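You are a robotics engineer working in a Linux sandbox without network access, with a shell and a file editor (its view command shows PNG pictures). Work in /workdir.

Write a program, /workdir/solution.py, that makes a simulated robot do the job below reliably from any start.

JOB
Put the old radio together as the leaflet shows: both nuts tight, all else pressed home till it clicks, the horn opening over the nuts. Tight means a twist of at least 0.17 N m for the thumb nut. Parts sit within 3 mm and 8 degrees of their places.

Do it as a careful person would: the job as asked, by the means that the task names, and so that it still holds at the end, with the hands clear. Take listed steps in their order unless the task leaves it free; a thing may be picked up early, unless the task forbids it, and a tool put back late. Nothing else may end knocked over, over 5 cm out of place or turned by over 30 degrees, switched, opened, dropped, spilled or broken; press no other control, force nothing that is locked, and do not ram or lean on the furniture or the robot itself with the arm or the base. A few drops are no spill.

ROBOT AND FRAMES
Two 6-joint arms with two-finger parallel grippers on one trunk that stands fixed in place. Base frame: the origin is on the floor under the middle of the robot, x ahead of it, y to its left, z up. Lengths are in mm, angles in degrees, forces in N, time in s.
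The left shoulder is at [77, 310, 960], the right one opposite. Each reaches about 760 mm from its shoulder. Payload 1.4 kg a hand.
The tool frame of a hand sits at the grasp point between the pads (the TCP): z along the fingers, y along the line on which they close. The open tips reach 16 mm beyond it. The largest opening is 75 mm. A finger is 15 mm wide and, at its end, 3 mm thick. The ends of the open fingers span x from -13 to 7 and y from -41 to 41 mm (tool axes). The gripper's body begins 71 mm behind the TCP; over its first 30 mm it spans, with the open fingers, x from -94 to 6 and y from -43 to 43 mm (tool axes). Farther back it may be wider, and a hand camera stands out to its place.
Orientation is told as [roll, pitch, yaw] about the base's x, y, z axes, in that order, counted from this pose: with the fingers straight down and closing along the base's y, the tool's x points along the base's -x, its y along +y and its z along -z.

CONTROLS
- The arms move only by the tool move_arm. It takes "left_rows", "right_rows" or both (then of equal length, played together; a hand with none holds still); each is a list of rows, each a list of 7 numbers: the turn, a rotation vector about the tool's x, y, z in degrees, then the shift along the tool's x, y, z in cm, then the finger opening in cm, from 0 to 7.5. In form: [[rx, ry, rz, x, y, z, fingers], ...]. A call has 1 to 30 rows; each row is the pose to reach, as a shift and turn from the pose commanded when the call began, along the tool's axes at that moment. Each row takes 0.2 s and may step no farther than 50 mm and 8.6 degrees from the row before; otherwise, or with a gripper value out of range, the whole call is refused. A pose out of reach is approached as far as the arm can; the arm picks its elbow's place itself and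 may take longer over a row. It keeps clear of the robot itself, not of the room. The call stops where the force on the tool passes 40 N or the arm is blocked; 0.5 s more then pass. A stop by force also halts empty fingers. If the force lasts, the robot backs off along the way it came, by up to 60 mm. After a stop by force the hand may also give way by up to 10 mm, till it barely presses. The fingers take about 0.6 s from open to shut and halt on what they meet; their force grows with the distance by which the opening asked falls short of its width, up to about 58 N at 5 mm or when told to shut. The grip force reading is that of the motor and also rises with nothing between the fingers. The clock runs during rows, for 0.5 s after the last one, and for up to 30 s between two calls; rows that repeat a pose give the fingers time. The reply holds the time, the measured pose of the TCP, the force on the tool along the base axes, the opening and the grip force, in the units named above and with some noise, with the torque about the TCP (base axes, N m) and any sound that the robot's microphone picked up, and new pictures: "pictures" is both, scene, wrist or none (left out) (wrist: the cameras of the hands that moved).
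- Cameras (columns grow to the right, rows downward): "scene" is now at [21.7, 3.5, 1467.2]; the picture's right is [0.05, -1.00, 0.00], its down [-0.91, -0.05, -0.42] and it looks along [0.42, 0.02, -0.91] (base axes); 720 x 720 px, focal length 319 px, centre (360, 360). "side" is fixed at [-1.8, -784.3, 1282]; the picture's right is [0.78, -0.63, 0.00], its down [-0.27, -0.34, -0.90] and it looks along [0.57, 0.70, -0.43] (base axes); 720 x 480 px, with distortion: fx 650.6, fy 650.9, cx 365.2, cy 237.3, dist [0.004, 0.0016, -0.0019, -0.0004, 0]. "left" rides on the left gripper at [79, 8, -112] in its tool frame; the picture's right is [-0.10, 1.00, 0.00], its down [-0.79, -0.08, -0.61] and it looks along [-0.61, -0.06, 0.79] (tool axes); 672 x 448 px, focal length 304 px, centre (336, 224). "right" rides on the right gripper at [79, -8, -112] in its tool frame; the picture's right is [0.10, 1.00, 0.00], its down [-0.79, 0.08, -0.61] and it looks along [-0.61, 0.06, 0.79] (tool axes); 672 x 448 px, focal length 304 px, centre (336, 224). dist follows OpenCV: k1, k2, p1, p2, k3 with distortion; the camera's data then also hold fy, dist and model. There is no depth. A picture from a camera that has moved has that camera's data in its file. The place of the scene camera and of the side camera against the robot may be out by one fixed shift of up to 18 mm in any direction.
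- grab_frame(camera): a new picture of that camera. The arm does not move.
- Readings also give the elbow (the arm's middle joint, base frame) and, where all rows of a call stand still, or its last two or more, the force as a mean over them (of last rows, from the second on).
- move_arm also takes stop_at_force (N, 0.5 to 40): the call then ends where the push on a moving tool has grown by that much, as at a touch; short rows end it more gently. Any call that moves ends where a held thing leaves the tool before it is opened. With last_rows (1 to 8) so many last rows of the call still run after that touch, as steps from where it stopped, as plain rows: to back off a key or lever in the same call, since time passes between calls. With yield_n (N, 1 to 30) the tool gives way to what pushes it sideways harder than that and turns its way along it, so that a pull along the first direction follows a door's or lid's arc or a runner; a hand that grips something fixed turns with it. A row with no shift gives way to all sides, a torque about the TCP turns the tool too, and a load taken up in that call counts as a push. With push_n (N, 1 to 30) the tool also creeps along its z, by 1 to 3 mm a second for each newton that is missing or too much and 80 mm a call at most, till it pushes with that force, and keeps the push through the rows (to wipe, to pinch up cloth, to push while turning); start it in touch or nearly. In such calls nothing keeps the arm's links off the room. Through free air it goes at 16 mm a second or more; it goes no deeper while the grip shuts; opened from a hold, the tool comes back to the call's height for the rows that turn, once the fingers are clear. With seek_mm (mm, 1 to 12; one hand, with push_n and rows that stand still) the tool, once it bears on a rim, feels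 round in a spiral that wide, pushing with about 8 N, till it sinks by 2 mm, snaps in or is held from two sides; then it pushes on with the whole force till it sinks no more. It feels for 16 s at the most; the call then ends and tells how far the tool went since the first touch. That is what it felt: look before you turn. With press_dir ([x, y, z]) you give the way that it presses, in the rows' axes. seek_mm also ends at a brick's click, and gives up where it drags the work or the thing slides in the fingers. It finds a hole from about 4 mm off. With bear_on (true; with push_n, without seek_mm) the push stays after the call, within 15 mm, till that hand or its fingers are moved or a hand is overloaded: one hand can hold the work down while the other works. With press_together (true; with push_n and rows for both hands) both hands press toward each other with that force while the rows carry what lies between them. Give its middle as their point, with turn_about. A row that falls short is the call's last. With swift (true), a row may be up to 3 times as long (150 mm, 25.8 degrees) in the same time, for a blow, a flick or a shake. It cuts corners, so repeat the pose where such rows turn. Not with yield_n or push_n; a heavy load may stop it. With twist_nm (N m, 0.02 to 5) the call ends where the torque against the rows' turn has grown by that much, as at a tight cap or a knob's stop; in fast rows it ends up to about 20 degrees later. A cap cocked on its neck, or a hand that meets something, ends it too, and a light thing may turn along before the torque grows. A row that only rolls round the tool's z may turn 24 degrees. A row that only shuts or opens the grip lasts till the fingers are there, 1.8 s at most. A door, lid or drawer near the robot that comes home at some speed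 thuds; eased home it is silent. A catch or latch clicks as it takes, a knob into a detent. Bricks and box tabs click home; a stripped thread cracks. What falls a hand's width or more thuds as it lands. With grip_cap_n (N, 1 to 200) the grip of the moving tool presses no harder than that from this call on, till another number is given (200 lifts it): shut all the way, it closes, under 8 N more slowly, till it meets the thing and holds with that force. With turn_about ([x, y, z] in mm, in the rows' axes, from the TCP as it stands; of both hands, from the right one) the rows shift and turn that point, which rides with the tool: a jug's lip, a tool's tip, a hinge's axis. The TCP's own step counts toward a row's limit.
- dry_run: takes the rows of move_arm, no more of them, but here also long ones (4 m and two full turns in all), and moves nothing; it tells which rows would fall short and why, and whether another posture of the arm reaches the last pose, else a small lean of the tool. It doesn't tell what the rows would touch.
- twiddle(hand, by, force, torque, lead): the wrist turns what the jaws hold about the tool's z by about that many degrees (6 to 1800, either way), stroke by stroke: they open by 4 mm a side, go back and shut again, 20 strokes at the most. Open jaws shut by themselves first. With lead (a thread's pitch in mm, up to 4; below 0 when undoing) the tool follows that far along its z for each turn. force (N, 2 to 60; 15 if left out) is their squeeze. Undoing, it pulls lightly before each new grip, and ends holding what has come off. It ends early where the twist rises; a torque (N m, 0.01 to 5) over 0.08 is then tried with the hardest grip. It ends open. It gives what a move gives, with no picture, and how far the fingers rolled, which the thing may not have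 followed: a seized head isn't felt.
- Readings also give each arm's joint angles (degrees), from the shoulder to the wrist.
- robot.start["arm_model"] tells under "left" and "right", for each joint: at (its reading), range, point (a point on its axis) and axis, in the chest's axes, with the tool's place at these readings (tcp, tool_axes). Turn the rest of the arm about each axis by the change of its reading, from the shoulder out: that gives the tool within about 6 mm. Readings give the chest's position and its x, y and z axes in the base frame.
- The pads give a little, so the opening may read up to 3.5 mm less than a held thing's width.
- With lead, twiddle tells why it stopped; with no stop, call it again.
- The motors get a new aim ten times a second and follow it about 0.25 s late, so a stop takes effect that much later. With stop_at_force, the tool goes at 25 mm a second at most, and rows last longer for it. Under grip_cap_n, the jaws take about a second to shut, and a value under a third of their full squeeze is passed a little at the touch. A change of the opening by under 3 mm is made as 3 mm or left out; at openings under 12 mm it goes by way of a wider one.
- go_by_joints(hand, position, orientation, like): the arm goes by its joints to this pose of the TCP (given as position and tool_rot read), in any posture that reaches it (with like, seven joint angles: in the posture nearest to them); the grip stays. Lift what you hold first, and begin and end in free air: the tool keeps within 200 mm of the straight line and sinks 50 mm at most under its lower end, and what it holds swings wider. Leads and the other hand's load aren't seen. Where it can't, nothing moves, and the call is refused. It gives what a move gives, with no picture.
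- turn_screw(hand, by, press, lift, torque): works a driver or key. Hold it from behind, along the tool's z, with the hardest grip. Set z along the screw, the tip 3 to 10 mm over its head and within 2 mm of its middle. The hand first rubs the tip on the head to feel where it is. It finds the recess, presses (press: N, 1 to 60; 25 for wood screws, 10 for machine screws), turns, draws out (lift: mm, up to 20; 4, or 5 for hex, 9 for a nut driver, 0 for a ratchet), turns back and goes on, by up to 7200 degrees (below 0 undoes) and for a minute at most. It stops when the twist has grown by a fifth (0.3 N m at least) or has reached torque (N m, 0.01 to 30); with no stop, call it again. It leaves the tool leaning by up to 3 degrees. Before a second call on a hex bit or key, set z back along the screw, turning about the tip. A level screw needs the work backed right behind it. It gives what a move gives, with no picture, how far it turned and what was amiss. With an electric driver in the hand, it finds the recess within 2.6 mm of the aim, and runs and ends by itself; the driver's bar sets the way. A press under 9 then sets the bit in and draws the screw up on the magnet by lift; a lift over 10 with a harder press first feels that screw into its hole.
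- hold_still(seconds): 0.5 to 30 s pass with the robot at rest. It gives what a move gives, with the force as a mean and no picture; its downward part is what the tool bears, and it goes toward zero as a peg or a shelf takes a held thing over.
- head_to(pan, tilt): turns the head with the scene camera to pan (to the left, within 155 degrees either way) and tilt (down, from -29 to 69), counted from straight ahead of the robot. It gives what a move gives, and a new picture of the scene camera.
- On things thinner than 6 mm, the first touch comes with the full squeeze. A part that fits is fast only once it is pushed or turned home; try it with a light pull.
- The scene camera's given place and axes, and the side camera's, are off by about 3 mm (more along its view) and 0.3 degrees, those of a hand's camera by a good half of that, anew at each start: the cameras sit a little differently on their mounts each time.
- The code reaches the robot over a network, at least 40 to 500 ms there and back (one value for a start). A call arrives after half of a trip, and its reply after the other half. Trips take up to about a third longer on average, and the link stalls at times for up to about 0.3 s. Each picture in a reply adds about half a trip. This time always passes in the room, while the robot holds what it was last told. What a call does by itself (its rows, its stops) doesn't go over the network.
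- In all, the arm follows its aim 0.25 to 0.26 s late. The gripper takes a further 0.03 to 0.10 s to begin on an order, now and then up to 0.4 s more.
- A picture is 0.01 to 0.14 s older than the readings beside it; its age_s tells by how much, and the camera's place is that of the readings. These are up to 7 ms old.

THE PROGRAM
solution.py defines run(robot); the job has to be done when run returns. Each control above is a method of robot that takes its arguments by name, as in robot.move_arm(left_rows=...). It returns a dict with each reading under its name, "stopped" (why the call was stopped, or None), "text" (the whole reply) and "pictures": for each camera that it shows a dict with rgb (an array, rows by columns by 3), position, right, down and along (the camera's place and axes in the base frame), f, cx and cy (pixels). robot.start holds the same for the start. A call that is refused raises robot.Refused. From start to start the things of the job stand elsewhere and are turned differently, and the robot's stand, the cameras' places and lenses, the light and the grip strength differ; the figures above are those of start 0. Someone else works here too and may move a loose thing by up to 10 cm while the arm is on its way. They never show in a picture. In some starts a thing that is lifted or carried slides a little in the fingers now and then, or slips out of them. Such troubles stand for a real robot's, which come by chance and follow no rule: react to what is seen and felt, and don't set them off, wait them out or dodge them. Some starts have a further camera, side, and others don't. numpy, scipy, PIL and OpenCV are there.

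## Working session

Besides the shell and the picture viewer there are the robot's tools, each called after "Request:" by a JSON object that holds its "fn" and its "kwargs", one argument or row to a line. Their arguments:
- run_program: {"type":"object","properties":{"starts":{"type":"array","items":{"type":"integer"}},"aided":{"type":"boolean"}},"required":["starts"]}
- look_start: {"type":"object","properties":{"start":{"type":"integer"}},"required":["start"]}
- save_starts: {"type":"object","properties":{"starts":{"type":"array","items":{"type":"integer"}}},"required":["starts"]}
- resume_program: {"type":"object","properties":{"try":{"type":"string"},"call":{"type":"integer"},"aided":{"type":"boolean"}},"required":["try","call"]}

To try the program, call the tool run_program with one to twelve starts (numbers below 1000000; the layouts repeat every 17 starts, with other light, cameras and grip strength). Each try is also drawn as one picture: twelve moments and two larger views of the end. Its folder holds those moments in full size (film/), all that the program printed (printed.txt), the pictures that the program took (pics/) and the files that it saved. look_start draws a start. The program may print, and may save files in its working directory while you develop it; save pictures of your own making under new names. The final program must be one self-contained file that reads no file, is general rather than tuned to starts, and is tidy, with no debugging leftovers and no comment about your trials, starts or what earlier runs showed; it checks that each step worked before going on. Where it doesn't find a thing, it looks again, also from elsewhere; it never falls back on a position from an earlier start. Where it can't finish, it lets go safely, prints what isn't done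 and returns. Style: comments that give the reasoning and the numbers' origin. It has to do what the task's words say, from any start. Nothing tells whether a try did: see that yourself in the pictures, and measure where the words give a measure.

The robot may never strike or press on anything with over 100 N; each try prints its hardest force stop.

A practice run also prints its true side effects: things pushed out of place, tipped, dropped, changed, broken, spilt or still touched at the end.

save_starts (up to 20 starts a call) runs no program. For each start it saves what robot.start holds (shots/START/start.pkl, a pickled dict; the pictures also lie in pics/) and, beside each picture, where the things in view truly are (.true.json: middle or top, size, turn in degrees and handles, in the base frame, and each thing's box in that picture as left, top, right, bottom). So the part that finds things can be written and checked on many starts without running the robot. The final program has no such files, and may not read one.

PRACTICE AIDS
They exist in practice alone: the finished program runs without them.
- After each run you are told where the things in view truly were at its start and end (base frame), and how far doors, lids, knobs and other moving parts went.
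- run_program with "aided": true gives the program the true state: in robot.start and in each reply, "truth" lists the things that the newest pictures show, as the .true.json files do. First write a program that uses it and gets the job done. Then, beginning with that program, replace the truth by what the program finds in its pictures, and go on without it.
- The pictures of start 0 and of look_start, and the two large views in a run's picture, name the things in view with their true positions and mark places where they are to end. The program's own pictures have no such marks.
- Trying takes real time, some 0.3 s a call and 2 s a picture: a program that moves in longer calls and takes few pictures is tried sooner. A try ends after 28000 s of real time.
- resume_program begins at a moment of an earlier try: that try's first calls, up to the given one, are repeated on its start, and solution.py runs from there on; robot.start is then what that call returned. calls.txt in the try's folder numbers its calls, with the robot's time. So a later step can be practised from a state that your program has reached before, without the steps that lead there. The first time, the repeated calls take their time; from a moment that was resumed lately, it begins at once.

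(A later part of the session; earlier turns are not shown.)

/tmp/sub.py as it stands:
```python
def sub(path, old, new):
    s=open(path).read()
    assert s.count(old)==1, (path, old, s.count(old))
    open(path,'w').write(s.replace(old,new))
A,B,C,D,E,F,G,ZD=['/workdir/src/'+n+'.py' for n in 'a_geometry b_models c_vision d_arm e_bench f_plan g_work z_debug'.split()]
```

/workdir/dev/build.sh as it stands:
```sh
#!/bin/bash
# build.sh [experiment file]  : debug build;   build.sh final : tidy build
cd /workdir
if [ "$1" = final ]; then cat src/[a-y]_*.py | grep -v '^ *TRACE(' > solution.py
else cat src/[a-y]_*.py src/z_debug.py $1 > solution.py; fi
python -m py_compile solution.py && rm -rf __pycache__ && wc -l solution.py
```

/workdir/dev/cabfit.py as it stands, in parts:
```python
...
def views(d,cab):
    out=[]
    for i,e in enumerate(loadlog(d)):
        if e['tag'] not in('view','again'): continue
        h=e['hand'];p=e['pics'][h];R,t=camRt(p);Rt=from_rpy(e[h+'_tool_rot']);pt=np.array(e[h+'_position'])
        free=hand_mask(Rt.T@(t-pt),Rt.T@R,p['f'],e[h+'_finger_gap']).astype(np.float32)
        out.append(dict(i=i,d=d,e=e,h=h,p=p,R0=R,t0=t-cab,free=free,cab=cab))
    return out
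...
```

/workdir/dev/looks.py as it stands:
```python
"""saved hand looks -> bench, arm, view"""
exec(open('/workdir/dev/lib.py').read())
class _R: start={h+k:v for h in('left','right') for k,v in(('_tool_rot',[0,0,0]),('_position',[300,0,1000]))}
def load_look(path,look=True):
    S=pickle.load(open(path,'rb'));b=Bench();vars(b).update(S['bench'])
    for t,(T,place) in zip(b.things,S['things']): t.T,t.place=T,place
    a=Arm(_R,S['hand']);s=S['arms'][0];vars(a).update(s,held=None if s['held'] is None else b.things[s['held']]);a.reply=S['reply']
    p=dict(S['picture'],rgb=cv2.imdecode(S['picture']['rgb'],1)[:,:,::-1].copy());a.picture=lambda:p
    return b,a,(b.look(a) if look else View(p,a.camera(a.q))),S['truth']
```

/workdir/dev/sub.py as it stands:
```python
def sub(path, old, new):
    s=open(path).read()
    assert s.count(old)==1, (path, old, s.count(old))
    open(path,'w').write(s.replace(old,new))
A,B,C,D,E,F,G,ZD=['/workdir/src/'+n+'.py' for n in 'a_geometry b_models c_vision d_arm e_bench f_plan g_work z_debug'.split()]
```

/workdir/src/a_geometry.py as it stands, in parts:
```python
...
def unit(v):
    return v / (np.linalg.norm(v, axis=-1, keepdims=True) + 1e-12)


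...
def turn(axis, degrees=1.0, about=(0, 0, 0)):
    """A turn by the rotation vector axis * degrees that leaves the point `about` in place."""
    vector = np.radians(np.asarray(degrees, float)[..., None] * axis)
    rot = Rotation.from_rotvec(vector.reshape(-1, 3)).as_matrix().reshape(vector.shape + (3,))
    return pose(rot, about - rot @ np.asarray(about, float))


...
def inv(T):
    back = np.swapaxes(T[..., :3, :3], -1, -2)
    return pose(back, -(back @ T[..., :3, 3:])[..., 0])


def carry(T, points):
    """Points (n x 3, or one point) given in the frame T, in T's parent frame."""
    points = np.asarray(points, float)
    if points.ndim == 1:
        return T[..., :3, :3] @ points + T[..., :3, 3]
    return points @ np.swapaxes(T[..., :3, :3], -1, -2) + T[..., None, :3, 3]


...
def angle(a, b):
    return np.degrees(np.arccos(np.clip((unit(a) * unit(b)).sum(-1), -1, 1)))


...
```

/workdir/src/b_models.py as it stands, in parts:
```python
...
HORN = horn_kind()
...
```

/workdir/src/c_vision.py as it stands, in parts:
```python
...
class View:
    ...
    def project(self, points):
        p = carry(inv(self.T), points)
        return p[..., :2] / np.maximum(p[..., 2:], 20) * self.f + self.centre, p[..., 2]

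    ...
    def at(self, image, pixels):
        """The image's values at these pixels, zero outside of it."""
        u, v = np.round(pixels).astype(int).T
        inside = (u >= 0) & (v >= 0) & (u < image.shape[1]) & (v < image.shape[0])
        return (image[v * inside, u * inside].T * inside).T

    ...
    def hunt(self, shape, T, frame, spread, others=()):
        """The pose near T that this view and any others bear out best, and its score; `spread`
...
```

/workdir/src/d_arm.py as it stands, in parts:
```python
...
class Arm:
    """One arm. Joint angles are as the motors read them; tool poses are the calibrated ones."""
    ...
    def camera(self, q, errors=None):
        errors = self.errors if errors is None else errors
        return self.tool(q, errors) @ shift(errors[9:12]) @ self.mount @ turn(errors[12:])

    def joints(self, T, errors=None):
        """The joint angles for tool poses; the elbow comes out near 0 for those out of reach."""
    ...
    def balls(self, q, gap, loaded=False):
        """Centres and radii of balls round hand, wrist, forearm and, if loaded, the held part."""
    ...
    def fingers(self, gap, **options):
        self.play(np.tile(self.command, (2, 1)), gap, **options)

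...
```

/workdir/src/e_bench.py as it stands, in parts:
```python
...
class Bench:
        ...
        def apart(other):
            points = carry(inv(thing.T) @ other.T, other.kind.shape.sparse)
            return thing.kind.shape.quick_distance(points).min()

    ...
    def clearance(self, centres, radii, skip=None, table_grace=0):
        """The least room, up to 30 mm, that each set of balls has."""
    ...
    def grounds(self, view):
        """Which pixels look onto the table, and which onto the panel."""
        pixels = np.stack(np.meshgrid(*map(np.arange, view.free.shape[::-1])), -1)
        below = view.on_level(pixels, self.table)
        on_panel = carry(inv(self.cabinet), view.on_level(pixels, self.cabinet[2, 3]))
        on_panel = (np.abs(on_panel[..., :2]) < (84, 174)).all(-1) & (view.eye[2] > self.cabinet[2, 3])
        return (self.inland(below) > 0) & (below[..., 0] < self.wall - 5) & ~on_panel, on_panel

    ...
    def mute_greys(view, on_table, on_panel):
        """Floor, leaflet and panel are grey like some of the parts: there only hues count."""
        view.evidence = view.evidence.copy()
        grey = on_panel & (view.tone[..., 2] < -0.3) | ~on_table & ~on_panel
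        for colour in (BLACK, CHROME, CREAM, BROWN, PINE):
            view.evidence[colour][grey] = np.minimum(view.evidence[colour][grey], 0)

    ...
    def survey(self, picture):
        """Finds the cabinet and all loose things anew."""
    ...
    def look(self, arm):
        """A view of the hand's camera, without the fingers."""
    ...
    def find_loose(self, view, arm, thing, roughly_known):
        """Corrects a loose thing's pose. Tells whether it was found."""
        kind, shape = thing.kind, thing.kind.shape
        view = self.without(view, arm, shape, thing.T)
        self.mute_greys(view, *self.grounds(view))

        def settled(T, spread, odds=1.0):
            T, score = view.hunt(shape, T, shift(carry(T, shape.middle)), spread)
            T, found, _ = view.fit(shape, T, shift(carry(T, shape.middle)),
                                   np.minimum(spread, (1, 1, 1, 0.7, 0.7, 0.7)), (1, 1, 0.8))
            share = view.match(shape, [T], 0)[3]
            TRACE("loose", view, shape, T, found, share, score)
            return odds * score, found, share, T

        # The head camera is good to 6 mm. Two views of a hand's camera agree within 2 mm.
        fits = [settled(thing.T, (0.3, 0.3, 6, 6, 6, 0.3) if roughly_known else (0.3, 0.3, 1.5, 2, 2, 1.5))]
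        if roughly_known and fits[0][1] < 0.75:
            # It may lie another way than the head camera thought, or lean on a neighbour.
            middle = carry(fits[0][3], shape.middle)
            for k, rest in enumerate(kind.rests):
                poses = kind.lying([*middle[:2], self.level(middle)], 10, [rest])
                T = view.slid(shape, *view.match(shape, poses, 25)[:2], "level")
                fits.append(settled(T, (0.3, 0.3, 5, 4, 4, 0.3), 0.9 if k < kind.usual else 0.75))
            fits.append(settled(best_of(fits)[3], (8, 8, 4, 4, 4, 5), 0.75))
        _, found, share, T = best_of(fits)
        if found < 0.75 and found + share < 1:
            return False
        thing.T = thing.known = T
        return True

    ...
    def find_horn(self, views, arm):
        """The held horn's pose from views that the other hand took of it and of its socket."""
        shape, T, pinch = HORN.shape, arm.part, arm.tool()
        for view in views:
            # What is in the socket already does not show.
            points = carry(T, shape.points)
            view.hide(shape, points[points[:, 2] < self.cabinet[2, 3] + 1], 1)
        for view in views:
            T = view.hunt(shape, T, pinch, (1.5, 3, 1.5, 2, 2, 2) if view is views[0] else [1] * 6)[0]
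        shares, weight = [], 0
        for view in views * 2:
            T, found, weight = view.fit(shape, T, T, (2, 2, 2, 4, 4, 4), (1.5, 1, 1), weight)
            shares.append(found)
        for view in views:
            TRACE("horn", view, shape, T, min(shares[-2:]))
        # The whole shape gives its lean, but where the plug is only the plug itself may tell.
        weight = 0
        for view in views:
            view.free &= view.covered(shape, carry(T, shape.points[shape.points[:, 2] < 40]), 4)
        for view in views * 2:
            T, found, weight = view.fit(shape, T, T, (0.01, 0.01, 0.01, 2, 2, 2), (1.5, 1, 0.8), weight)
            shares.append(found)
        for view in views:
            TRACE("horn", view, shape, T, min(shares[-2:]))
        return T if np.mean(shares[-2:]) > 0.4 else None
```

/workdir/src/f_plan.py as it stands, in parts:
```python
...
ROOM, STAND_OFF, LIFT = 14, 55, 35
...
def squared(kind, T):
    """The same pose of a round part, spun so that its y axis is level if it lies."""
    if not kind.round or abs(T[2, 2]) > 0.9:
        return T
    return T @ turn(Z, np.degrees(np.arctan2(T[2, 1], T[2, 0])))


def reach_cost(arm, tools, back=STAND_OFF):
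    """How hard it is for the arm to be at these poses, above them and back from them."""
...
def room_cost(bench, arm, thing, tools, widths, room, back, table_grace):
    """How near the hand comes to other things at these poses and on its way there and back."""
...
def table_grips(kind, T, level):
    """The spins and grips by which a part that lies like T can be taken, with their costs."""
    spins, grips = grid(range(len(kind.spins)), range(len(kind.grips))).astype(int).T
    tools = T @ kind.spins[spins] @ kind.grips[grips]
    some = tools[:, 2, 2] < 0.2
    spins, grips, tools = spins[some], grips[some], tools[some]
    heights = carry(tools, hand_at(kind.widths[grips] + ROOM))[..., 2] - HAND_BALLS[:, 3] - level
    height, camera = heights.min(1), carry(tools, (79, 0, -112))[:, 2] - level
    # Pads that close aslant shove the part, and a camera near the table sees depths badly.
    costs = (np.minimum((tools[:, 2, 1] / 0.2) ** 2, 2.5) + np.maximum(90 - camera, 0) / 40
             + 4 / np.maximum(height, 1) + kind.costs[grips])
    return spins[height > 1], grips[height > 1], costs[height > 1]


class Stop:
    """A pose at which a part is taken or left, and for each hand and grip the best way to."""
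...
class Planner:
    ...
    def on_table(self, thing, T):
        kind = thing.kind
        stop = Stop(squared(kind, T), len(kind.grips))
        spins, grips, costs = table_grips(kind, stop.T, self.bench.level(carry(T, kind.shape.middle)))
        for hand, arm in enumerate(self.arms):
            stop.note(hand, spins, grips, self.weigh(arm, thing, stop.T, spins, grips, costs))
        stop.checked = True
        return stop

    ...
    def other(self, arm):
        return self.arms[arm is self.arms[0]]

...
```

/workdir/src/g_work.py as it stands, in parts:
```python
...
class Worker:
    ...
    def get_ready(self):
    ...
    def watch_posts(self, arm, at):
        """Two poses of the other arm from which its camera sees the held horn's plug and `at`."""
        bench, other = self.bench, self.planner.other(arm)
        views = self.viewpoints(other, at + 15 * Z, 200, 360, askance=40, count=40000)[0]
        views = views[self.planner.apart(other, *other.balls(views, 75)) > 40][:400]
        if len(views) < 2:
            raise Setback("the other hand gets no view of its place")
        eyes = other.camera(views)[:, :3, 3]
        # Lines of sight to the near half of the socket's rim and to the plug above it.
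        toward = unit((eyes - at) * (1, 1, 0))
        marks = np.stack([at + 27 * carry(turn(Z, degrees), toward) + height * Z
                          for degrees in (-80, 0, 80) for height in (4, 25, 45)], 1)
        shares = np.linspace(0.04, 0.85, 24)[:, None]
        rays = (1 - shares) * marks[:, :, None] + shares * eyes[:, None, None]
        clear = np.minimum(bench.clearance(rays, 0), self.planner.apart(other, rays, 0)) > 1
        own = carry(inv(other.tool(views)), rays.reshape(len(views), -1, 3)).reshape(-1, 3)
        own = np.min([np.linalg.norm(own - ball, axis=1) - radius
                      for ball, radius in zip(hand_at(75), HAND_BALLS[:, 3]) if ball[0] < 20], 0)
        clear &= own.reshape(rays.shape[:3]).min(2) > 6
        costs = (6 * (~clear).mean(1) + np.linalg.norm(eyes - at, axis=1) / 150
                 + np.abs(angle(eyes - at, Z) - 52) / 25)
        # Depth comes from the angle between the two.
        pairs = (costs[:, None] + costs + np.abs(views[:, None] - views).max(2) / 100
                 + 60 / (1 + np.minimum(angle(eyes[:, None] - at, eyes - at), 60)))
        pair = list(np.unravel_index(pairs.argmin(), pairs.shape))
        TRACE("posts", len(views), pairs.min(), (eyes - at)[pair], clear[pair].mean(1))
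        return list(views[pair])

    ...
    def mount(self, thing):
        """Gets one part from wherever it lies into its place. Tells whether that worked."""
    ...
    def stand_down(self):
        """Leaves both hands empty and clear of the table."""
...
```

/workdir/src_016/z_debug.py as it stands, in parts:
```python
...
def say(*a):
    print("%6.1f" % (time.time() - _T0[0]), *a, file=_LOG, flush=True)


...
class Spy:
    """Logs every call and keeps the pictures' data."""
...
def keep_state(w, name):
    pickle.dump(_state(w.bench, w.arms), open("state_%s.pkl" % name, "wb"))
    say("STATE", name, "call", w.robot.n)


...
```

View /workdir/v/a.png

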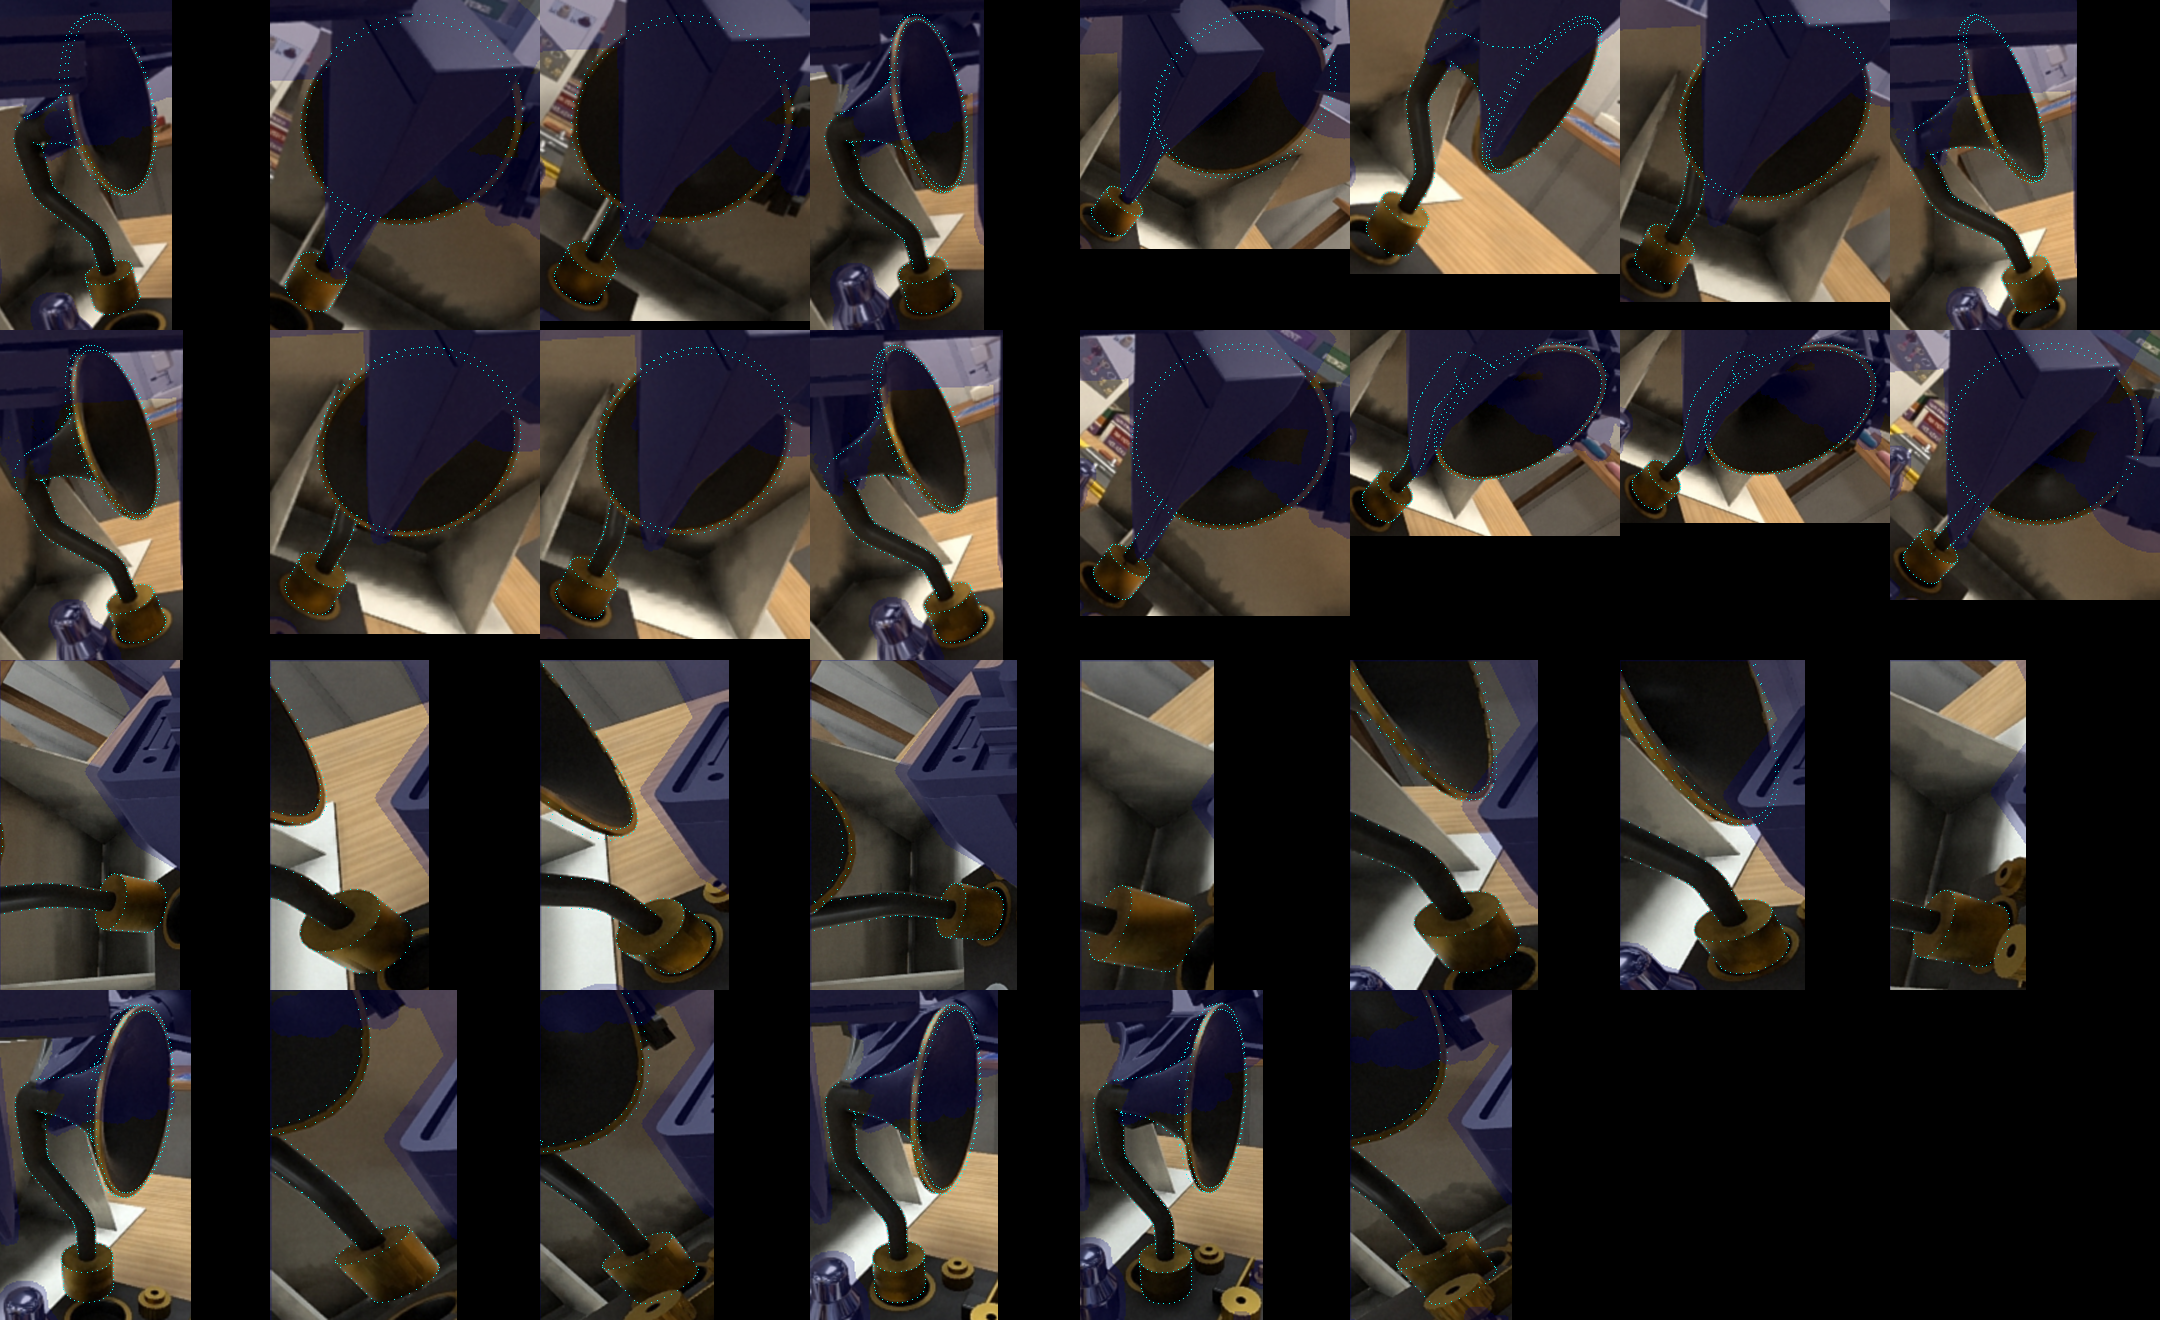

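```bash
cd /workdir; cat > /tmp/e4.py <<'EOF'
exec(open('/workdir/dev/sub.py').read())
sub(E,'''        for view in views:
            T = view.hunt(shape, T, pinch, (1.5, 3, 1.5, 2, 2, 2) if view is views[0] else [1] * 6)[0]
        shares, weight = [], 0
''','''            self.mute_greys(view, *self.grounds(view))
        for spread in ((3, 4, 3, 2.5, 2.5, 2.5), [1] * 6):
            T = views[0].hunt(shape, T, pinch, spread, views[1:])[0]
        shares, weight = [], 0
''')
s=open(G).read()
a=s.index("        eyes = other.camera(views)[:, :3, 3]\n");b=s.index("        # Depth comes from the angle between the two.")
s=s[:a]+'''        other.fingers(75)
        cameras, view = other.camera(views), bench.look(other)
        eyes, free = cameras[:, :3, 3], cv2.erode(view.free, np.ones((21, 21)))

        def shown(points):
            """Which of these points would lie in each picture, and not behind its own fingers."""
            pixels = view.project(carry(view.T @ inv(cameras), points))[0]
            return view.at(free, pixels.reshape(-1, 2)).reshape(len(views), -1) > 0

        # Lines of sight to the near half of the socket's rim and to the plug above it.
        toward = unit((eyes - at) * (1, 1, 0))
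        marks = np.stack([at + 27 * carry(turn(Z, degrees), toward) + height * Z
                          for degrees in (-80, 0, 80) for height in (4, 25, 45)], 1)
        shares = np.linspace(0.04, 0.85, 24)[:, None]
        rays = (1 - shares) * marks[:, :, None] + shares * eyes[:, None, None]
        clear = shown(marks) & (np.minimum(bench.clearance(rays, 0), self.planner.apart(other, rays, 0)) > 1)
        # The neck and the bell's rim tell how it leans.
        whole = shown(carry(arm.part, HORN.shape.hoops[::3, :3])) .mean(1) + shown(carry(arm.part, HORN.shape.creases[::9, :3])).mean(1)
        costs = (6 * (~clear).mean(1) + 1.5 * (2 - whole) + np.linalg.norm(eyes - at, axis=1) / 150
                 + np.abs(angle(eyes - at, Z) - 55) / 25)
'''+s[b:]
s=s.replace("(eyes - at)[pair], clear[pair].mean(1))","(eyes - at)[pair].tolist(), clear[pair].mean(1), whole[pair])")
open(G,'w').write(s)
EOF
python /tmp/e4.py; python dev/t27.py runs/016_start{0,5,8}; cat dev/t24.py
```

```text
start0 [1167, 1169] found [0.55 0.55 0.82 0.82] moved [-1.26 -2.99 -0.24] [-0.32  1.77 -1.27] ok 0.8s
start0 [1171, 1173] found [0.5  0.5  0.61 0.61] moved [-1.68 -1.2  -0.51] [-1.21  1.32  0.87] ok 0.8s
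start5 [1148, 1150] found [0.62 0.62 0.91 0.91] moved [-4.51  1.08  1.65] [0.36 1.28 2.2 ] ok 0.8s
start5 [1126, 1128] found [0.64 0.64 0.93 0.93] moved [-2.46 -1.17  0.67] [-1.01  0.67  0.34] ok 0.8s
start5 [1152, 1154] found [0.57 0.57 0.95 0.95] moved [-5.26  2.91  0.96] [0.95 1.52 2.17] ok 0.7s
start5 [1156, 1158] found [0.55 0.55 0.69 0.69] moved [-11.04   6.08   1.6 ] [2.08 3.89 1.93] ok 0.8s
start5 [1178, 1180] found [0.74 0.74 0.89 0.89] moved [-1.35 -0.1  -0.05] [-0.52  0.55 -0.09] ok 0.6s
start5 [1182, 1184] found [0.77 0.77 0.87 0.87] moved [-1.13  0.54  0.77] [-0.79  0.34  0.33] ok 0.7s
start8 [857, 859] found [0.61 0.61 0.86 0.86] moved [ 0.79 -1.39  2.16] [-0.55 -0.09 -0.1 ] ok 0.8s
start8 [861, 863] found [0.53 0.53 0.81 0.81] moved [-0.28  0.9   2.41] [-0.85  0.18  0.67] ok 0.9s
start8 [884, 886] found [0.51 0.51 0.84 0.84] moved [-0.4  -1.67  1.37] [-0.63  0.38 -0.38] ok 0.9s
start8 [888, 890] found [0.55 0.55 0.88 0.88] moved [-2.39  0.81  1.49] [-1.19  0.54  0.15] ok 0.8s
start8 [911, 913] found [0.62 0.62 0.88 0.88] moved [ 3.33 -4.99  1.35] [-1.94 -0.91 -2.  ] ok 0.7s
start8 [915, 917] found [0.37 0.37 0.81 0.81] moved [ 2.43 -2.98  1.05] [-2.27 -0.91 -1.65] ok 0.7s
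start8 [919, 921] found [0.56 0.56 0.75 0.75] moved [ 3.01 -5.59  1.42] [-3.2  -1.55  0.2 ] ok 0.8s
import os;os.environ['OMP_NUM_THREADS']='1';os.environ['OPENBLAS_NUM_THREADS']='1'
exec(open('/workdir/dev/lib.py').read());exec(open('/workdir/dev/replay.py').read());from par import pmap
LAST=[]
def TRACE(*a): LAST[:]=a
B=pickle.load(open('dev/benches.pkl','rb'))
def put(a,q):
    T=a.tool(q,np.zeros(15));a.reply={a.name+'_position':T[:3,3],a.name+'_tool_rot':Rotation.from_matrix((T@FINGERS_DOWN)[:3,:3]).as_euler('xyz',degrees=True),a.name+'_finger_gap':a.gap}
def one(d):
    w=Worker(_R);b=w.bench;b.cabinet,b.table,b.wall,b.rim,Ts=B[d]
    for th,s in zip(b.things[:11],SEATS): th.place=s
    for a in w.arms: a.errors[8]=b.table-740;put(a,a.parked)
    P=w.planner;seat=b.cabinet@SEATS[11];st=P.at_seat(b.things[11],seat);s=d[-8:]+' %s'%b.cabinet[:2,3].round()
    for wd in np.unique(HORN.widths):
        c=np.where(HORN.widths==wd,st.costs,np.inf);h,g=np.unravel_index(c.argmin(),c.shape)
        if not np.isfinite(c.min()) or c.min()>st.costs.min()+2.5: continue
        a=w.arms[h];o=P.other(a);a.held=b.things[11];a.grip=inv(HORN.grips[g]);a.gap=wd;o.gap=75
        put(a,a.joints(shift(34*Z)@seat@HORN.grips[g]));put(o,o.parked);t0=time.time()
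        try:
            posts=w.watch_posts(a,carry(b.cabinet,(*HORN_SOCKET,0)));E=LAST[3]
            s+='\n   w%.0f %s n%d c%.1f eyes %s ang %.0f clear %s %.1fs'%(wd,a.name,LAST[1],LAST[2],E.round().tolist(),angle(*E),LAST[4],time.time()-t0)
            for q in posts+[o.parked]: P.route(o,q);put(o,q)
            s+=' routes %.1fs'%(time.time()-t0)
        except Setback as e: s+=' FAIL %s'%e
        a.held=None;put(a,a.parked)
    print(s,flush=True)
pmap(one,list(B))
```

```bash
cd /workdir; sed -i 's/HORN.shape.hoops\[::3, :3\])) \.mean/HORN.shape.hoops[::3, :3])).mean/' src/g_work.py; time python dev/t9.py > /tmp/t9.txt 2>&1; grep -v '^  [a-z ]* \[[LR] w[0-9]* [-+0-9>]* c[0-4]\.[0-9]([0-9.,]*) [0-9]*s\]$' /tmp/t9.txt | cut -c1-260
```

```text
{'link': 31, 'thumb nut': 36, 'brown knob': 16, 'cream knob': 22, 'red valve': 87, 'silver valve': 87, 'gold valve': 87, 'green coil': 304, 'blue coil': 304, 'horn': 742}
_start10 cab [540.4    9.29]
  gold valve   [L w22 +25>-60 c15.9(4.3,3.6) STAND 1s] [L w33 +40>+40 c1.7(0.5,1.2) 0s]
  silver valve [R w33 +45>-40 c5.8(2.4,3.4) 0s]
  blue coil    [L w32 +1>+1 c16.6(2.8,1.8) 2s] [L w51 -31>+60 c5.6(2.0,3.6) 0s]
  horn         [R w16 +50>-40 c13.4(1.3,1.3) STAND 11s] [R w22 +40>+40 c4.5(2.0,2.5) 0s]
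_start15 cab [536.1   57.07]
  thumb nut    [R w25 +20>+20 c5.2(1.4,3.8) 0s]
  red valve    [L w33 +25>+25 c14.2(1.8,1.5) 1s] [L w33 -35>+50 c2.5(1.0,1.5) 0s]
  silver valve [L w33 +5>+5 c11.5(1.2,1.2) 1s] [L w33 -35>+50 c2.7(1.0,1.7) 0s]
  green coil   [L w51 +9>+9 c14.1(1.8,1.8) 1s] [L w51 +31>-60 c4.2(2.8,1.4) 0s]
  blue coil    [L w14 +29>+29 c23.1(5.6,5.6) 1s] [L w51 -31>+60 c5.6(2.0,3.6) 0s]
  horn         [R w19 -10>+80 c13.8(2.2,2.3) STAND 10s] [R w14 -50>-50 c3.1(1.2,1.9) 0s]
_start18 cab [528.07 -47.63]
  thumb nut    [R w25 +20>+20 c8.2(4.3,3.8) 0s]
  red valve    [L w33 +15>+15 c11.5(1.4,1.3) 1s] [L w33 -35>+50 c2.4(1.0,1.4) 0s]
  gold valve   [blue coil L w51 -1>-1 c14.0(1.8,1.5) 1s] [L w26 +25>+25 c17.2(4.1,3.7) 1s] [L w33 -35>+50 c3.1(1.2,1.8) 0s]
  silver valve [L w33 -15>-15 c12.8(1.9,1.3) 1s] [L w33 -35>+50 c3.3(1.0,2.4) 0s]
  green coil   [L w51 -31>+62 c5.1(2.7,2.5) 0s]
  blue coil    [L w51 -31>+60 c5.5(2.0,3.5) 0s]
_start19 cab [531.01  32.88]
  thumb nut    [L w25 +30>+30 c9.4(1.8,7.5) 0s]
  thumb nut    [L w25 +50>+50 c10.6(5.5,5.1) 0s]
  silver valve [L w33 +5>+5 c11.5(1.3,1.2) 1s] [L w33 -35>+50 c2.7(1.0,1.7) 0s]
  gold valve   [L w33 +5>+5 c12.8(2.6,1.2) 1s] [L w33 -35>+50 c2.7(1.0,1.7) 0s]
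  silver valve [L w33 +15>+15 c11.6(1.4,1.4) 1s] [L w33 -35>+50 c2.5(1.0,1.6) 0s]
  green coil   [L w32 +1>+1 c18.9(3.0,3.4) 3s] [R w51 +41>-50 c5.0(3.6,1.4) 0s]
  blue coil    [R w51 -21>-21 c17.0(2.7,2.4) 1s] [R w51 -31>+60 c5.9(2.3,3.6) 0s]
  horn         [R w22 -12>+81 c5.2(2.0,3.2) 0s]
_start20 cab [531.27 -28.8 ]
  thumb nut    [R w25 +40>+40 c10.7(3.1,7.6) 0s]
  silver valve [L w33 -25>+60 c5.3(2.0,3.3) 0s]
  gold valve   [R w33 +35>-50 c9.4(3.0,6.4) 1s]
  silver valve [L w33 +5>+5 c12.0(1.3,1.2) 1s] [L w33 -35>+50 c3.2(1.0,2.2) 0s]
  green coil   [L w51 -31>+67 c7.7(4.5,3.1) 0s]
  blue coil    [L w32 +1>+1 c15.8(2.1,1.8) 1s] [L w51 -31>+60 c5.5(2.0,3.5) 0s]
_start17 cab [591.05 -35.87]
  thumb nut    [R w25 +20>+20 c5.4(1.6,3.8) 0s]
  red valve    [L w33 +5>+5 c12.7(1.3,1.2) 1s] [L w33 -35>+50 c2.7(1.0,1.7) 0s]
  silver valve [L w33 +5>+5 c12.0(1.2,1.2) 1s] [L w33 -35>+50 c3.2(1.3,1.9) 0s]
  gold valve   [L w33 +15>+15 c12.6(1.4,1.3) 1s] [L w33 -35>+50 c3.6(1.0,2.6) 0s]
  silver valve [L w33 +35>-50 c12.7(2.0,0.8) STAND 1s] [R w33 +40>+40 c1.9(0.5,1.4) 0s]
  green coil   [L w14 +29>+29 c22.4(6.5,5.4) 1s] [L w51 +31>-60 c4.2(2.7,1.5) 0s]
  blue coil    [L w51 -31>+60 c6.3(2.8,3.5) 0s]
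  horn         [R w19 -90>-70 c25.7(5.6,2.4) STAND 10s] [R w26 +64>+64 c9.7(6.1,3.6) 11s]
_start22 cab [528.2  -90.87]
  silver valve [L w33 +5>+5 c11.6(1.2,1.3) 1s] [L w33 -35>+50 c2.8(1.0,1.8) 0s]
  silver valve [L w33 +25>+25 c14.7(1.5,1.7) 1s] [L w33 -25>+60 c5.6(1.5,4.0) 0s]
  blue coil    [L w51 -31>+60 c6.9(3.5,3.4) 0s]
_start23 cab [534.94 -38.12]
  thumb nut    [R w25 +20>+20 c5.3(1.5,3.8) 0s]
  red valve    [L w22 +21>-70 c11.5(5.9,5.6) 1s]
  silver valve [L w33 -5>-5 c11.8(1.6,1.2) 1s] [L w33 -35>+50 c2.7(1.0,1.7) 0s]
  gold valve   [L w33 -25>+60 c5.3(2.1,3.2) 0s]
  green coil   [L w51 +21>-71 c5.5(2.9,2.6) 0s]
  blue coil    [L w51 -21>+75 c12.9(4.4,8.5) 1s]
_start21 cab [594.2  -94.19]
  red valve    [L w33 +5>+5 c11.7(1.3,1.2) 0s] [L w33 -35>+50 c2.8(1.0,1.8) 0s]
  silver valve [L w33 -15>-15 c12.4(1.3,1.2) 1s] [L w33 -35>+50 c3.7(1.0,2.7) 0s]
  gold valve   [L w33 +35>-50 c13.2(2.1,1.3) STAND 1s] [R w33 +40>+40 c2.0(0.5,1.5) 0s]
  silver valve [L w33 +45>-40 c13.3(2.7,0.7) STAND 1s] [R w33 +40>+40 c1.7(0.5,1.2) 0s]
  green coil   [L w32 +1>+1 c14.5(2.0,1.9) 1s] [L w51 -31>+60 c4.3(2.0,2.3) 0s]
  blue coil    [L w51 -31>+60 c5.8(2.3,3.5) 0s]
  horn         [R w16 +40>-50 c18.2(1.0,1.3) STAND 9s] [R w26 +77>+77 c9.5(5.7,3.7) 7s]
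_start25 cab [542.67   3.96]
  gold valve   [L w22 +35>-50 c10.4(4.1,6.3) 1s]
  silver valve [L w33 +35>-50 c12.0(2.0,0.7) STAND 1s] [L w33 +50>+50 c3.1(1.1,2.0) 0s]
  green coil   [L w51 +21>-71 c7.5(4.7,2.8) 0s]
  blue coil    [L w51 -31>+62 c8.6(3.2,5.4) 0s]
  horn         [R w14 +79>-50 c14.7(4.4,0.9) STAND 10s] [R w14 -50>-50 c3.2(0.8,2.3) 0s]
_start26 cab [526.69 -14.07]
  thumb nut    [R w25 +20>+20 c5.3(1.5,3.8) 0s]
  red valve    [L w33 +5>+5 c11.3(1.2,1.4) 1s] [L w33 -35>+50 c2.8(1.3,1.4) 0s]
  silver valve [L w33 +5>+5 c11.6(1.2,1.4) 1s] [L w33 -35>+50 c3.1(1.3,1.7) 0s]
  gold valve   [L w33 +5>+5 c14.1(3.6,1.4) 1s] [L w33 -35>+50 c3.1(1.3,1.8) 0s]
  silver valve [L w22 -37>+50 c12.7(6.6,6.1) 1s]
  green coil   [L w51 +21>-71 c5.7(3.1,2.6) 0s]
  blue coil    [L w14 +19>+19 c22.1(5.7,4.6) 2s] [L w51 -31>+60 c5.5(2.0,3.5) 0s]
_start24 cab [585.67  23.21]
  thumb nut    [R w25 +30>+30 c8.8(1.8,7.0) 0s]
  thumb nut    [R w25 +40>+40 c7.0(2.4,4.6) 0s]
  silver valve [L w33 +35>-50 c11.4(2.6,0.7) STAND 1s] [L w33 +40>+40 c1.8(0.5,1.3) 0s]
  gold valve   [L w33 -5>-5 c11.6(1.2,1.2) 1s] [L w33 -35>+50 c2.9(1.0,1.9) 0s]
  silver valve [R w33 -35>+50 c6.4(4.4,2.0) 0s]
  green coil   [L w51 +21>-70 c5.2(2.6,2.5) 0s]
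  blue coil    [L w51 -31>+60 c5.6(2.1,3.6) 0s]
  horn         [R w19 -61>+80 c21.6(4.0,2.3) STAND 12s] [R w26 +77>+77 c9.0(5.4,3.6) 12s]
_start29 cab [532.69 -84.48]
  thumb nut    [R w25 +20>+20 c7.3(4.0,3.3) 0s]
  silver valve [L w22 +35>-50 c10.8(4.2,6.6) 1s]
  gold valve   [L w33 -25>-25 c11.8(1.0,1.6) 1s] [L w33 -35>+50 c3.4(1.2,2.2) 0s]
  silver valve [L w33 +35>-50 c12.4(2.4,2.3) STAND 1s] [R w33 +40>+40 c1.6(0.9,0.8) 0s]
  green coil   [R w51 +11>+11 c15.9(2.3,1.8) 1s] [L w51 +21>-70 c4.5(2.1,2.4) 0s]
  blue coil    [L w51 -31>+60 c5.7(2.3,3.4) 0s]
  horn         [R w16 +50>-40 c13.2(1.3,1.1) STAND 10s] [R w22 +40>+40 c4.4(2.4,2.0) 0s]
_start31 cab [542.69  55.11]
  link         [horn R w19 -18>+80 c16.1(3.2,2.7) STAND 4s] [R w16 +20>+20 c2.3(1.2,1.0) 0s]
  thumb nut    [R w25 +20>+20 c5.3(1.4,3.8) 0s]
  red valve    [L w22 +28>-60 c11.0(6.4,4.6) 1s]
  silver valve [L w33 -25>+60 c5.0(1.7,3.4) 0s]
  gold valve   [L w33 -25>-25 c11.2(1.1,1.6) 1s] [L w33 -35>+50 c2.7(1.0,1.7) 0s]
  silver valve [L w22 +29>+25 c19.9(6.9,3.8) 1s] [L w33 -35>+50 c2.8(1.0,1.8) 0s]
  green coil   [L w51 -31>+60 c6.4(4.0,2.4) 0s]
  blue coil    [L w51 +9>+9 c15.4(1.8,1.7) 2s] [L w51 -31>+60 c5.6(2.0,3.6) 0s]
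_start28 cab [580.83  63.31]
  thumb nut    [L w25 +40>+40 c7.0(2.4,4.6) 0s]
  thumb nut    [R w25 +30>+30 c6.3(1.8,4.5) 0s]
  silver valve [L w33 -5>-5 c11.5(1.2,1.2) 1s] [L w33 -35>+50 c2.8(1.0,1.8) 0s]
  gold valve   [L w33 +15>+15 c12.3(1.6,1.5) 1s] [L w33 -35>+50 c2.9(1.0,1.9) 0s]
  silver valve [L w22 +29>+25 c19.9(6.7,3.9) 1s] [L w33 -35>+50 c2.9(1.0,1.9) 0s]
  green coil   [L w14 +19>+19 c22.3(5.9,5.0) 1s] [L w51 -31>+60 c5.1(2.1,3.0) 0s]
  blue coil    [L w51 -31>+60 c5.6(2.0,3.6) 0s]
  horn         [R w14 +79>-50 c20.8(4.1,1.0) STAND 13s] [L w26 +77>+77 c9.5(5.5,4.1) 11s]
_start33 cab [538.28  19.02]
  thumb nut    [R w25 +10>+10 c5.2(1.3,3.9) 0s]
  thumb nut    [R w25 +40>+40 c10.4(2.9,7.6) 0s]
  red valve    [L w33 +25>+25 c13.8(2.5,2.0) 1s] [L w33 -35>+50 c2.5(1.0,1.5) 0s]
  gold valve   [L w22 +35>-50 c10.5(4.1,6.4) 1s]
  green coil   [L w51 +31>-62 c6.9(4.9,2.0) 0s]
  blue coil    [L w51 +11>+11 c15.9(2.3,1.8) 2s] [L w51 -31>+60 c5.6(2.0,3.6) 0s]
real	1m54.359s
user	3m12.725s
sys	0m16.121s
```

```bash
cd /workdir; awk '/STEP 9/{p=1} /STEP 10/{p=0} p' runs/016_start0/log.txt | cut -c1-200; cat > dev/t28.py <<'EOF'
exec(open('/workdir/dev/looks.py').read())
S=pickle.load(open('runs/016_start0/state_done8.pkl','rb'));b=Bench();vars(b).update(S['bench'])
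for t,(T,place) in zip(b.things,S['things']): t.T,t.place=T,place
arms=[Arm(_R,'left'),Arm(_R,'right')]
for a,s in zip(arms,S['arms']): a.errors=s['errors'];print(a.errors)
P=Planner(b,arms);th=b.things[9]
print('wall',b.wall,'table',b.table)
for t in b.things:
    if t.T is not None: print(t.kind.name,t.middle,t.T[:3,2])
kind=th.kind;T=th.T;arm=arms[0]
spins,grips,costs=table_grips(kind,T,b.table)
tools=T@kind.spins[spins]@kind.grips[grips]
rc=reach_cost(arm,tools);ok=np.isfinite(rc)
print(len(tools),ok.sum())
q=arm.joints(tools[ok]);cen,rad=arm.balls(q,kind.widths[grips[ok]]+ROOM)
for i,k in enumerate(np.flatnonzero(ok)):
    cl=np.array([b.clearance(cen[i,j][None,None],rad[j],th,30)[0] for j in range(len(rad))]);j=cl.argmin()
    print('w',kind.widths[grips[k]],'tcp',tools[k,:3,3],'z',tools[k,:3,2],'c %.1f rc %.1f'%(costs[k],rc[k]),'room %.1f'%cl[j],cen[i,j],rad[j],room_cost(b,arm,th,tools[[k]],kind.widths[grips[[k]]],ROOM,STAND_OFF,30))
EOF
python dev/t28.py | cut -c1-200 | head -70
```

```text
2816.0 STEP 9 green coil
2823.5 survey #248 cabinet [591.2 -40.9 812.8] [ 0.  -0.  -0.1] []
2827.1    look 1078
2827.2    loose #249 0.75 0.72 306.79 [624.2 180.2 754.8] z [0.64, 0.77, -0.02]
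2827.3    loose #250 0.72 0.72 296.22 [624.1 180.2 755.6] z [0.64, 0.77, -0.02]
2827.5    loose #251 0.20 0.49 67.41 [616.4 190.  761.2] z [0.85, 0.45, 0.25]
2827.6    loose #252 0.74 0.74 322.94 [624.3 180.  752.1] z [0.64, 0.76, -0.03]
2834.5 survey #253 cabinet [591.2 -40.9 812.8] [ 0.  -0.  -0.1] []
2834.5   SETBACK no hand can take it as it lies
2839.6 survey #254 cabinet [591.2 -40.9 812.8] [ 0.  -0.  -0.1] []
2843.2    look 1083
2843.4    loose #255 0.73 0.85 326.24 [624.9 181.  756.4] z [0.64, 0.77, -0.03]
2843.6    loose #256 0.74 0.86 323.94 [624.7 181.2 755.6] z [0.65, 0.76, -0.03]
2843.7    loose #257 0.21 0.61 80.29 [621.7 183.5 761.2] z [0.42, 0.87, 0.25]
2843.8    loose #258 0.70 0.89 344.60 [625.7 180.8 751.5] z [0.64, 0.77, -0.01]
2851.9 survey #259 cabinet [591.2 -40.9 812.8] [ 0.  -0.  -0.1] []
2851.9   SETBACK no hand can take it as it lies
2851.9 RESULT 9 False
[-0.16 -0.62  0.88 -1.12  0.77 -0.39  3.5  -1.63  6.57  0.23 -0.81 -0.54 -0.12 -0.01  0.01]
[ 0.32 -0.26  0.14  2.77 -2.02 -3.49 13.59  5.19  6.13  1.44 -1.33 -0.34  0.17  0.    0.02]
wall 720.171273230759 table 748.8370067628588
green coil [647.69 209.53 755.66] [ 0.64  0.77 -0.02]
blue coil [437.94 140.29 754.71] [-0.89 -0.46 -0.01]
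horn [ 625.98 -396.7   796.64] [ 0.25 -0.97  0.  ]
coil holder [474.44 244.76 758.94] [-0.    0.01  1.  ]
111 10
w 32 tcp [630.37 188.71 765.34] z [ 0.48  0.58 -0.66] c 5.1 rc 0.4 room -50.1 [536.73  76.24 779.71] 29.0 [inf]
w 32 tcp [631.49 190.05 766.54] z [ 0.4   0.49 -0.78] c 4.2 rc 2.7 room -33.9 [540.91  81.17 806.11] 29.0 [inf]
w 32 tcp [627.17 184.87 765.42] z [ 0.48  0.58 -0.66] c 5.4 rc 0.3 room -50.0 [533.53  72.4  779.79] 29.0 [inf]
w 32 tcp [628.29 186.2  766.62] z [ 0.4   0.49 -0.78] c 4.6 rc 2.2 room -33.9 [537.71  77.33 806.19] 29.0 [inf]
w 14 tcp [642.94 233.23 766.85] z [ 0.42  0.24 -0.87] c 6.5 rc 1.4 room 10.2 [528.22 166.69 830.39] 29.0 [0.78]
w 32 tcp [631.62 190.2  766.65] z [ 0.21  0.25 -0.95] c 2.3 rc 4.5 room -17.0 [612.85 112.05 807.25] 12.5 [inf]
w 32 tcp [630.49 188.84 765.48] z [ 0.31  0.37 -0.87] c 2.5 rc 1.3 room -34.3 [588.27  83.43 778.56] 12.0 [inf]
w 32 tcp [628.42 186.36 766.73] z [ 0.21  0.25 -0.95] c 2.7 rc 3.4 room -18.4 [622.35 128.79 790.22] 9.129032258064516 [inf]
w 32 tcp [627.29 185.   765.56] z [ 0.31  0.37 -0.87] c 2.9 rc 1.2 room -34.2 [585.07  79.59 778.64] 12.0 [inf]
w 51 tcp [650.97 213.43 764.97] z [ 0.31  0.37 -0.87] c 2.7 rc 2.6 room -34.8 [616.05 101.94 778.03] 12.0 [inf]
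```

```bash
cd /workdir; cat > /tmp/e5.py <<'EOF'
exec(open('/workdir/dev/sub.py').read())
sub(F,'''        stop = Stop(squared(kind, T), len(kind.grips))
        spins, grips, costs = table_grips(kind, stop.T, self.bench.level(carry(T, kind.shape.middle)))
''','''        stop = Stop(squared(kind, T), len(kind.grips))
        # If it seems to lie in the table, it is the table's height that is out.
        level = min(self.bench.level(carry(T, kind.shape.middle)), carry(T, kind.shape.points)[:, 2].min())
        spins, grips, costs = table_grips(kind, stop.T, level)
''')
sub(F,"    return spins[height > 1], grips[height > 1], costs[height > 1]","    return spins[height > 0], grips[height > 0], costs[height > 0]")
EOF
python /tmp/e5.py; cat > dev/x8.py <<'EOF'

PATIENCE = 4


def run(robot):
    w = Worker(Spy(robot))
    w.get_ready()
    keep_state(w, "ready")
    for n in (9, 10, 11):
        thing = w.bench.things[n]
        say("STEP", n, thing.kind.name)
        say("RESULT", n, w.mount(thing))
    w.stand_down()
    w.survey()
EOF
dev/build.sh dev/x8.py
```

```text
2453 solution.py
```

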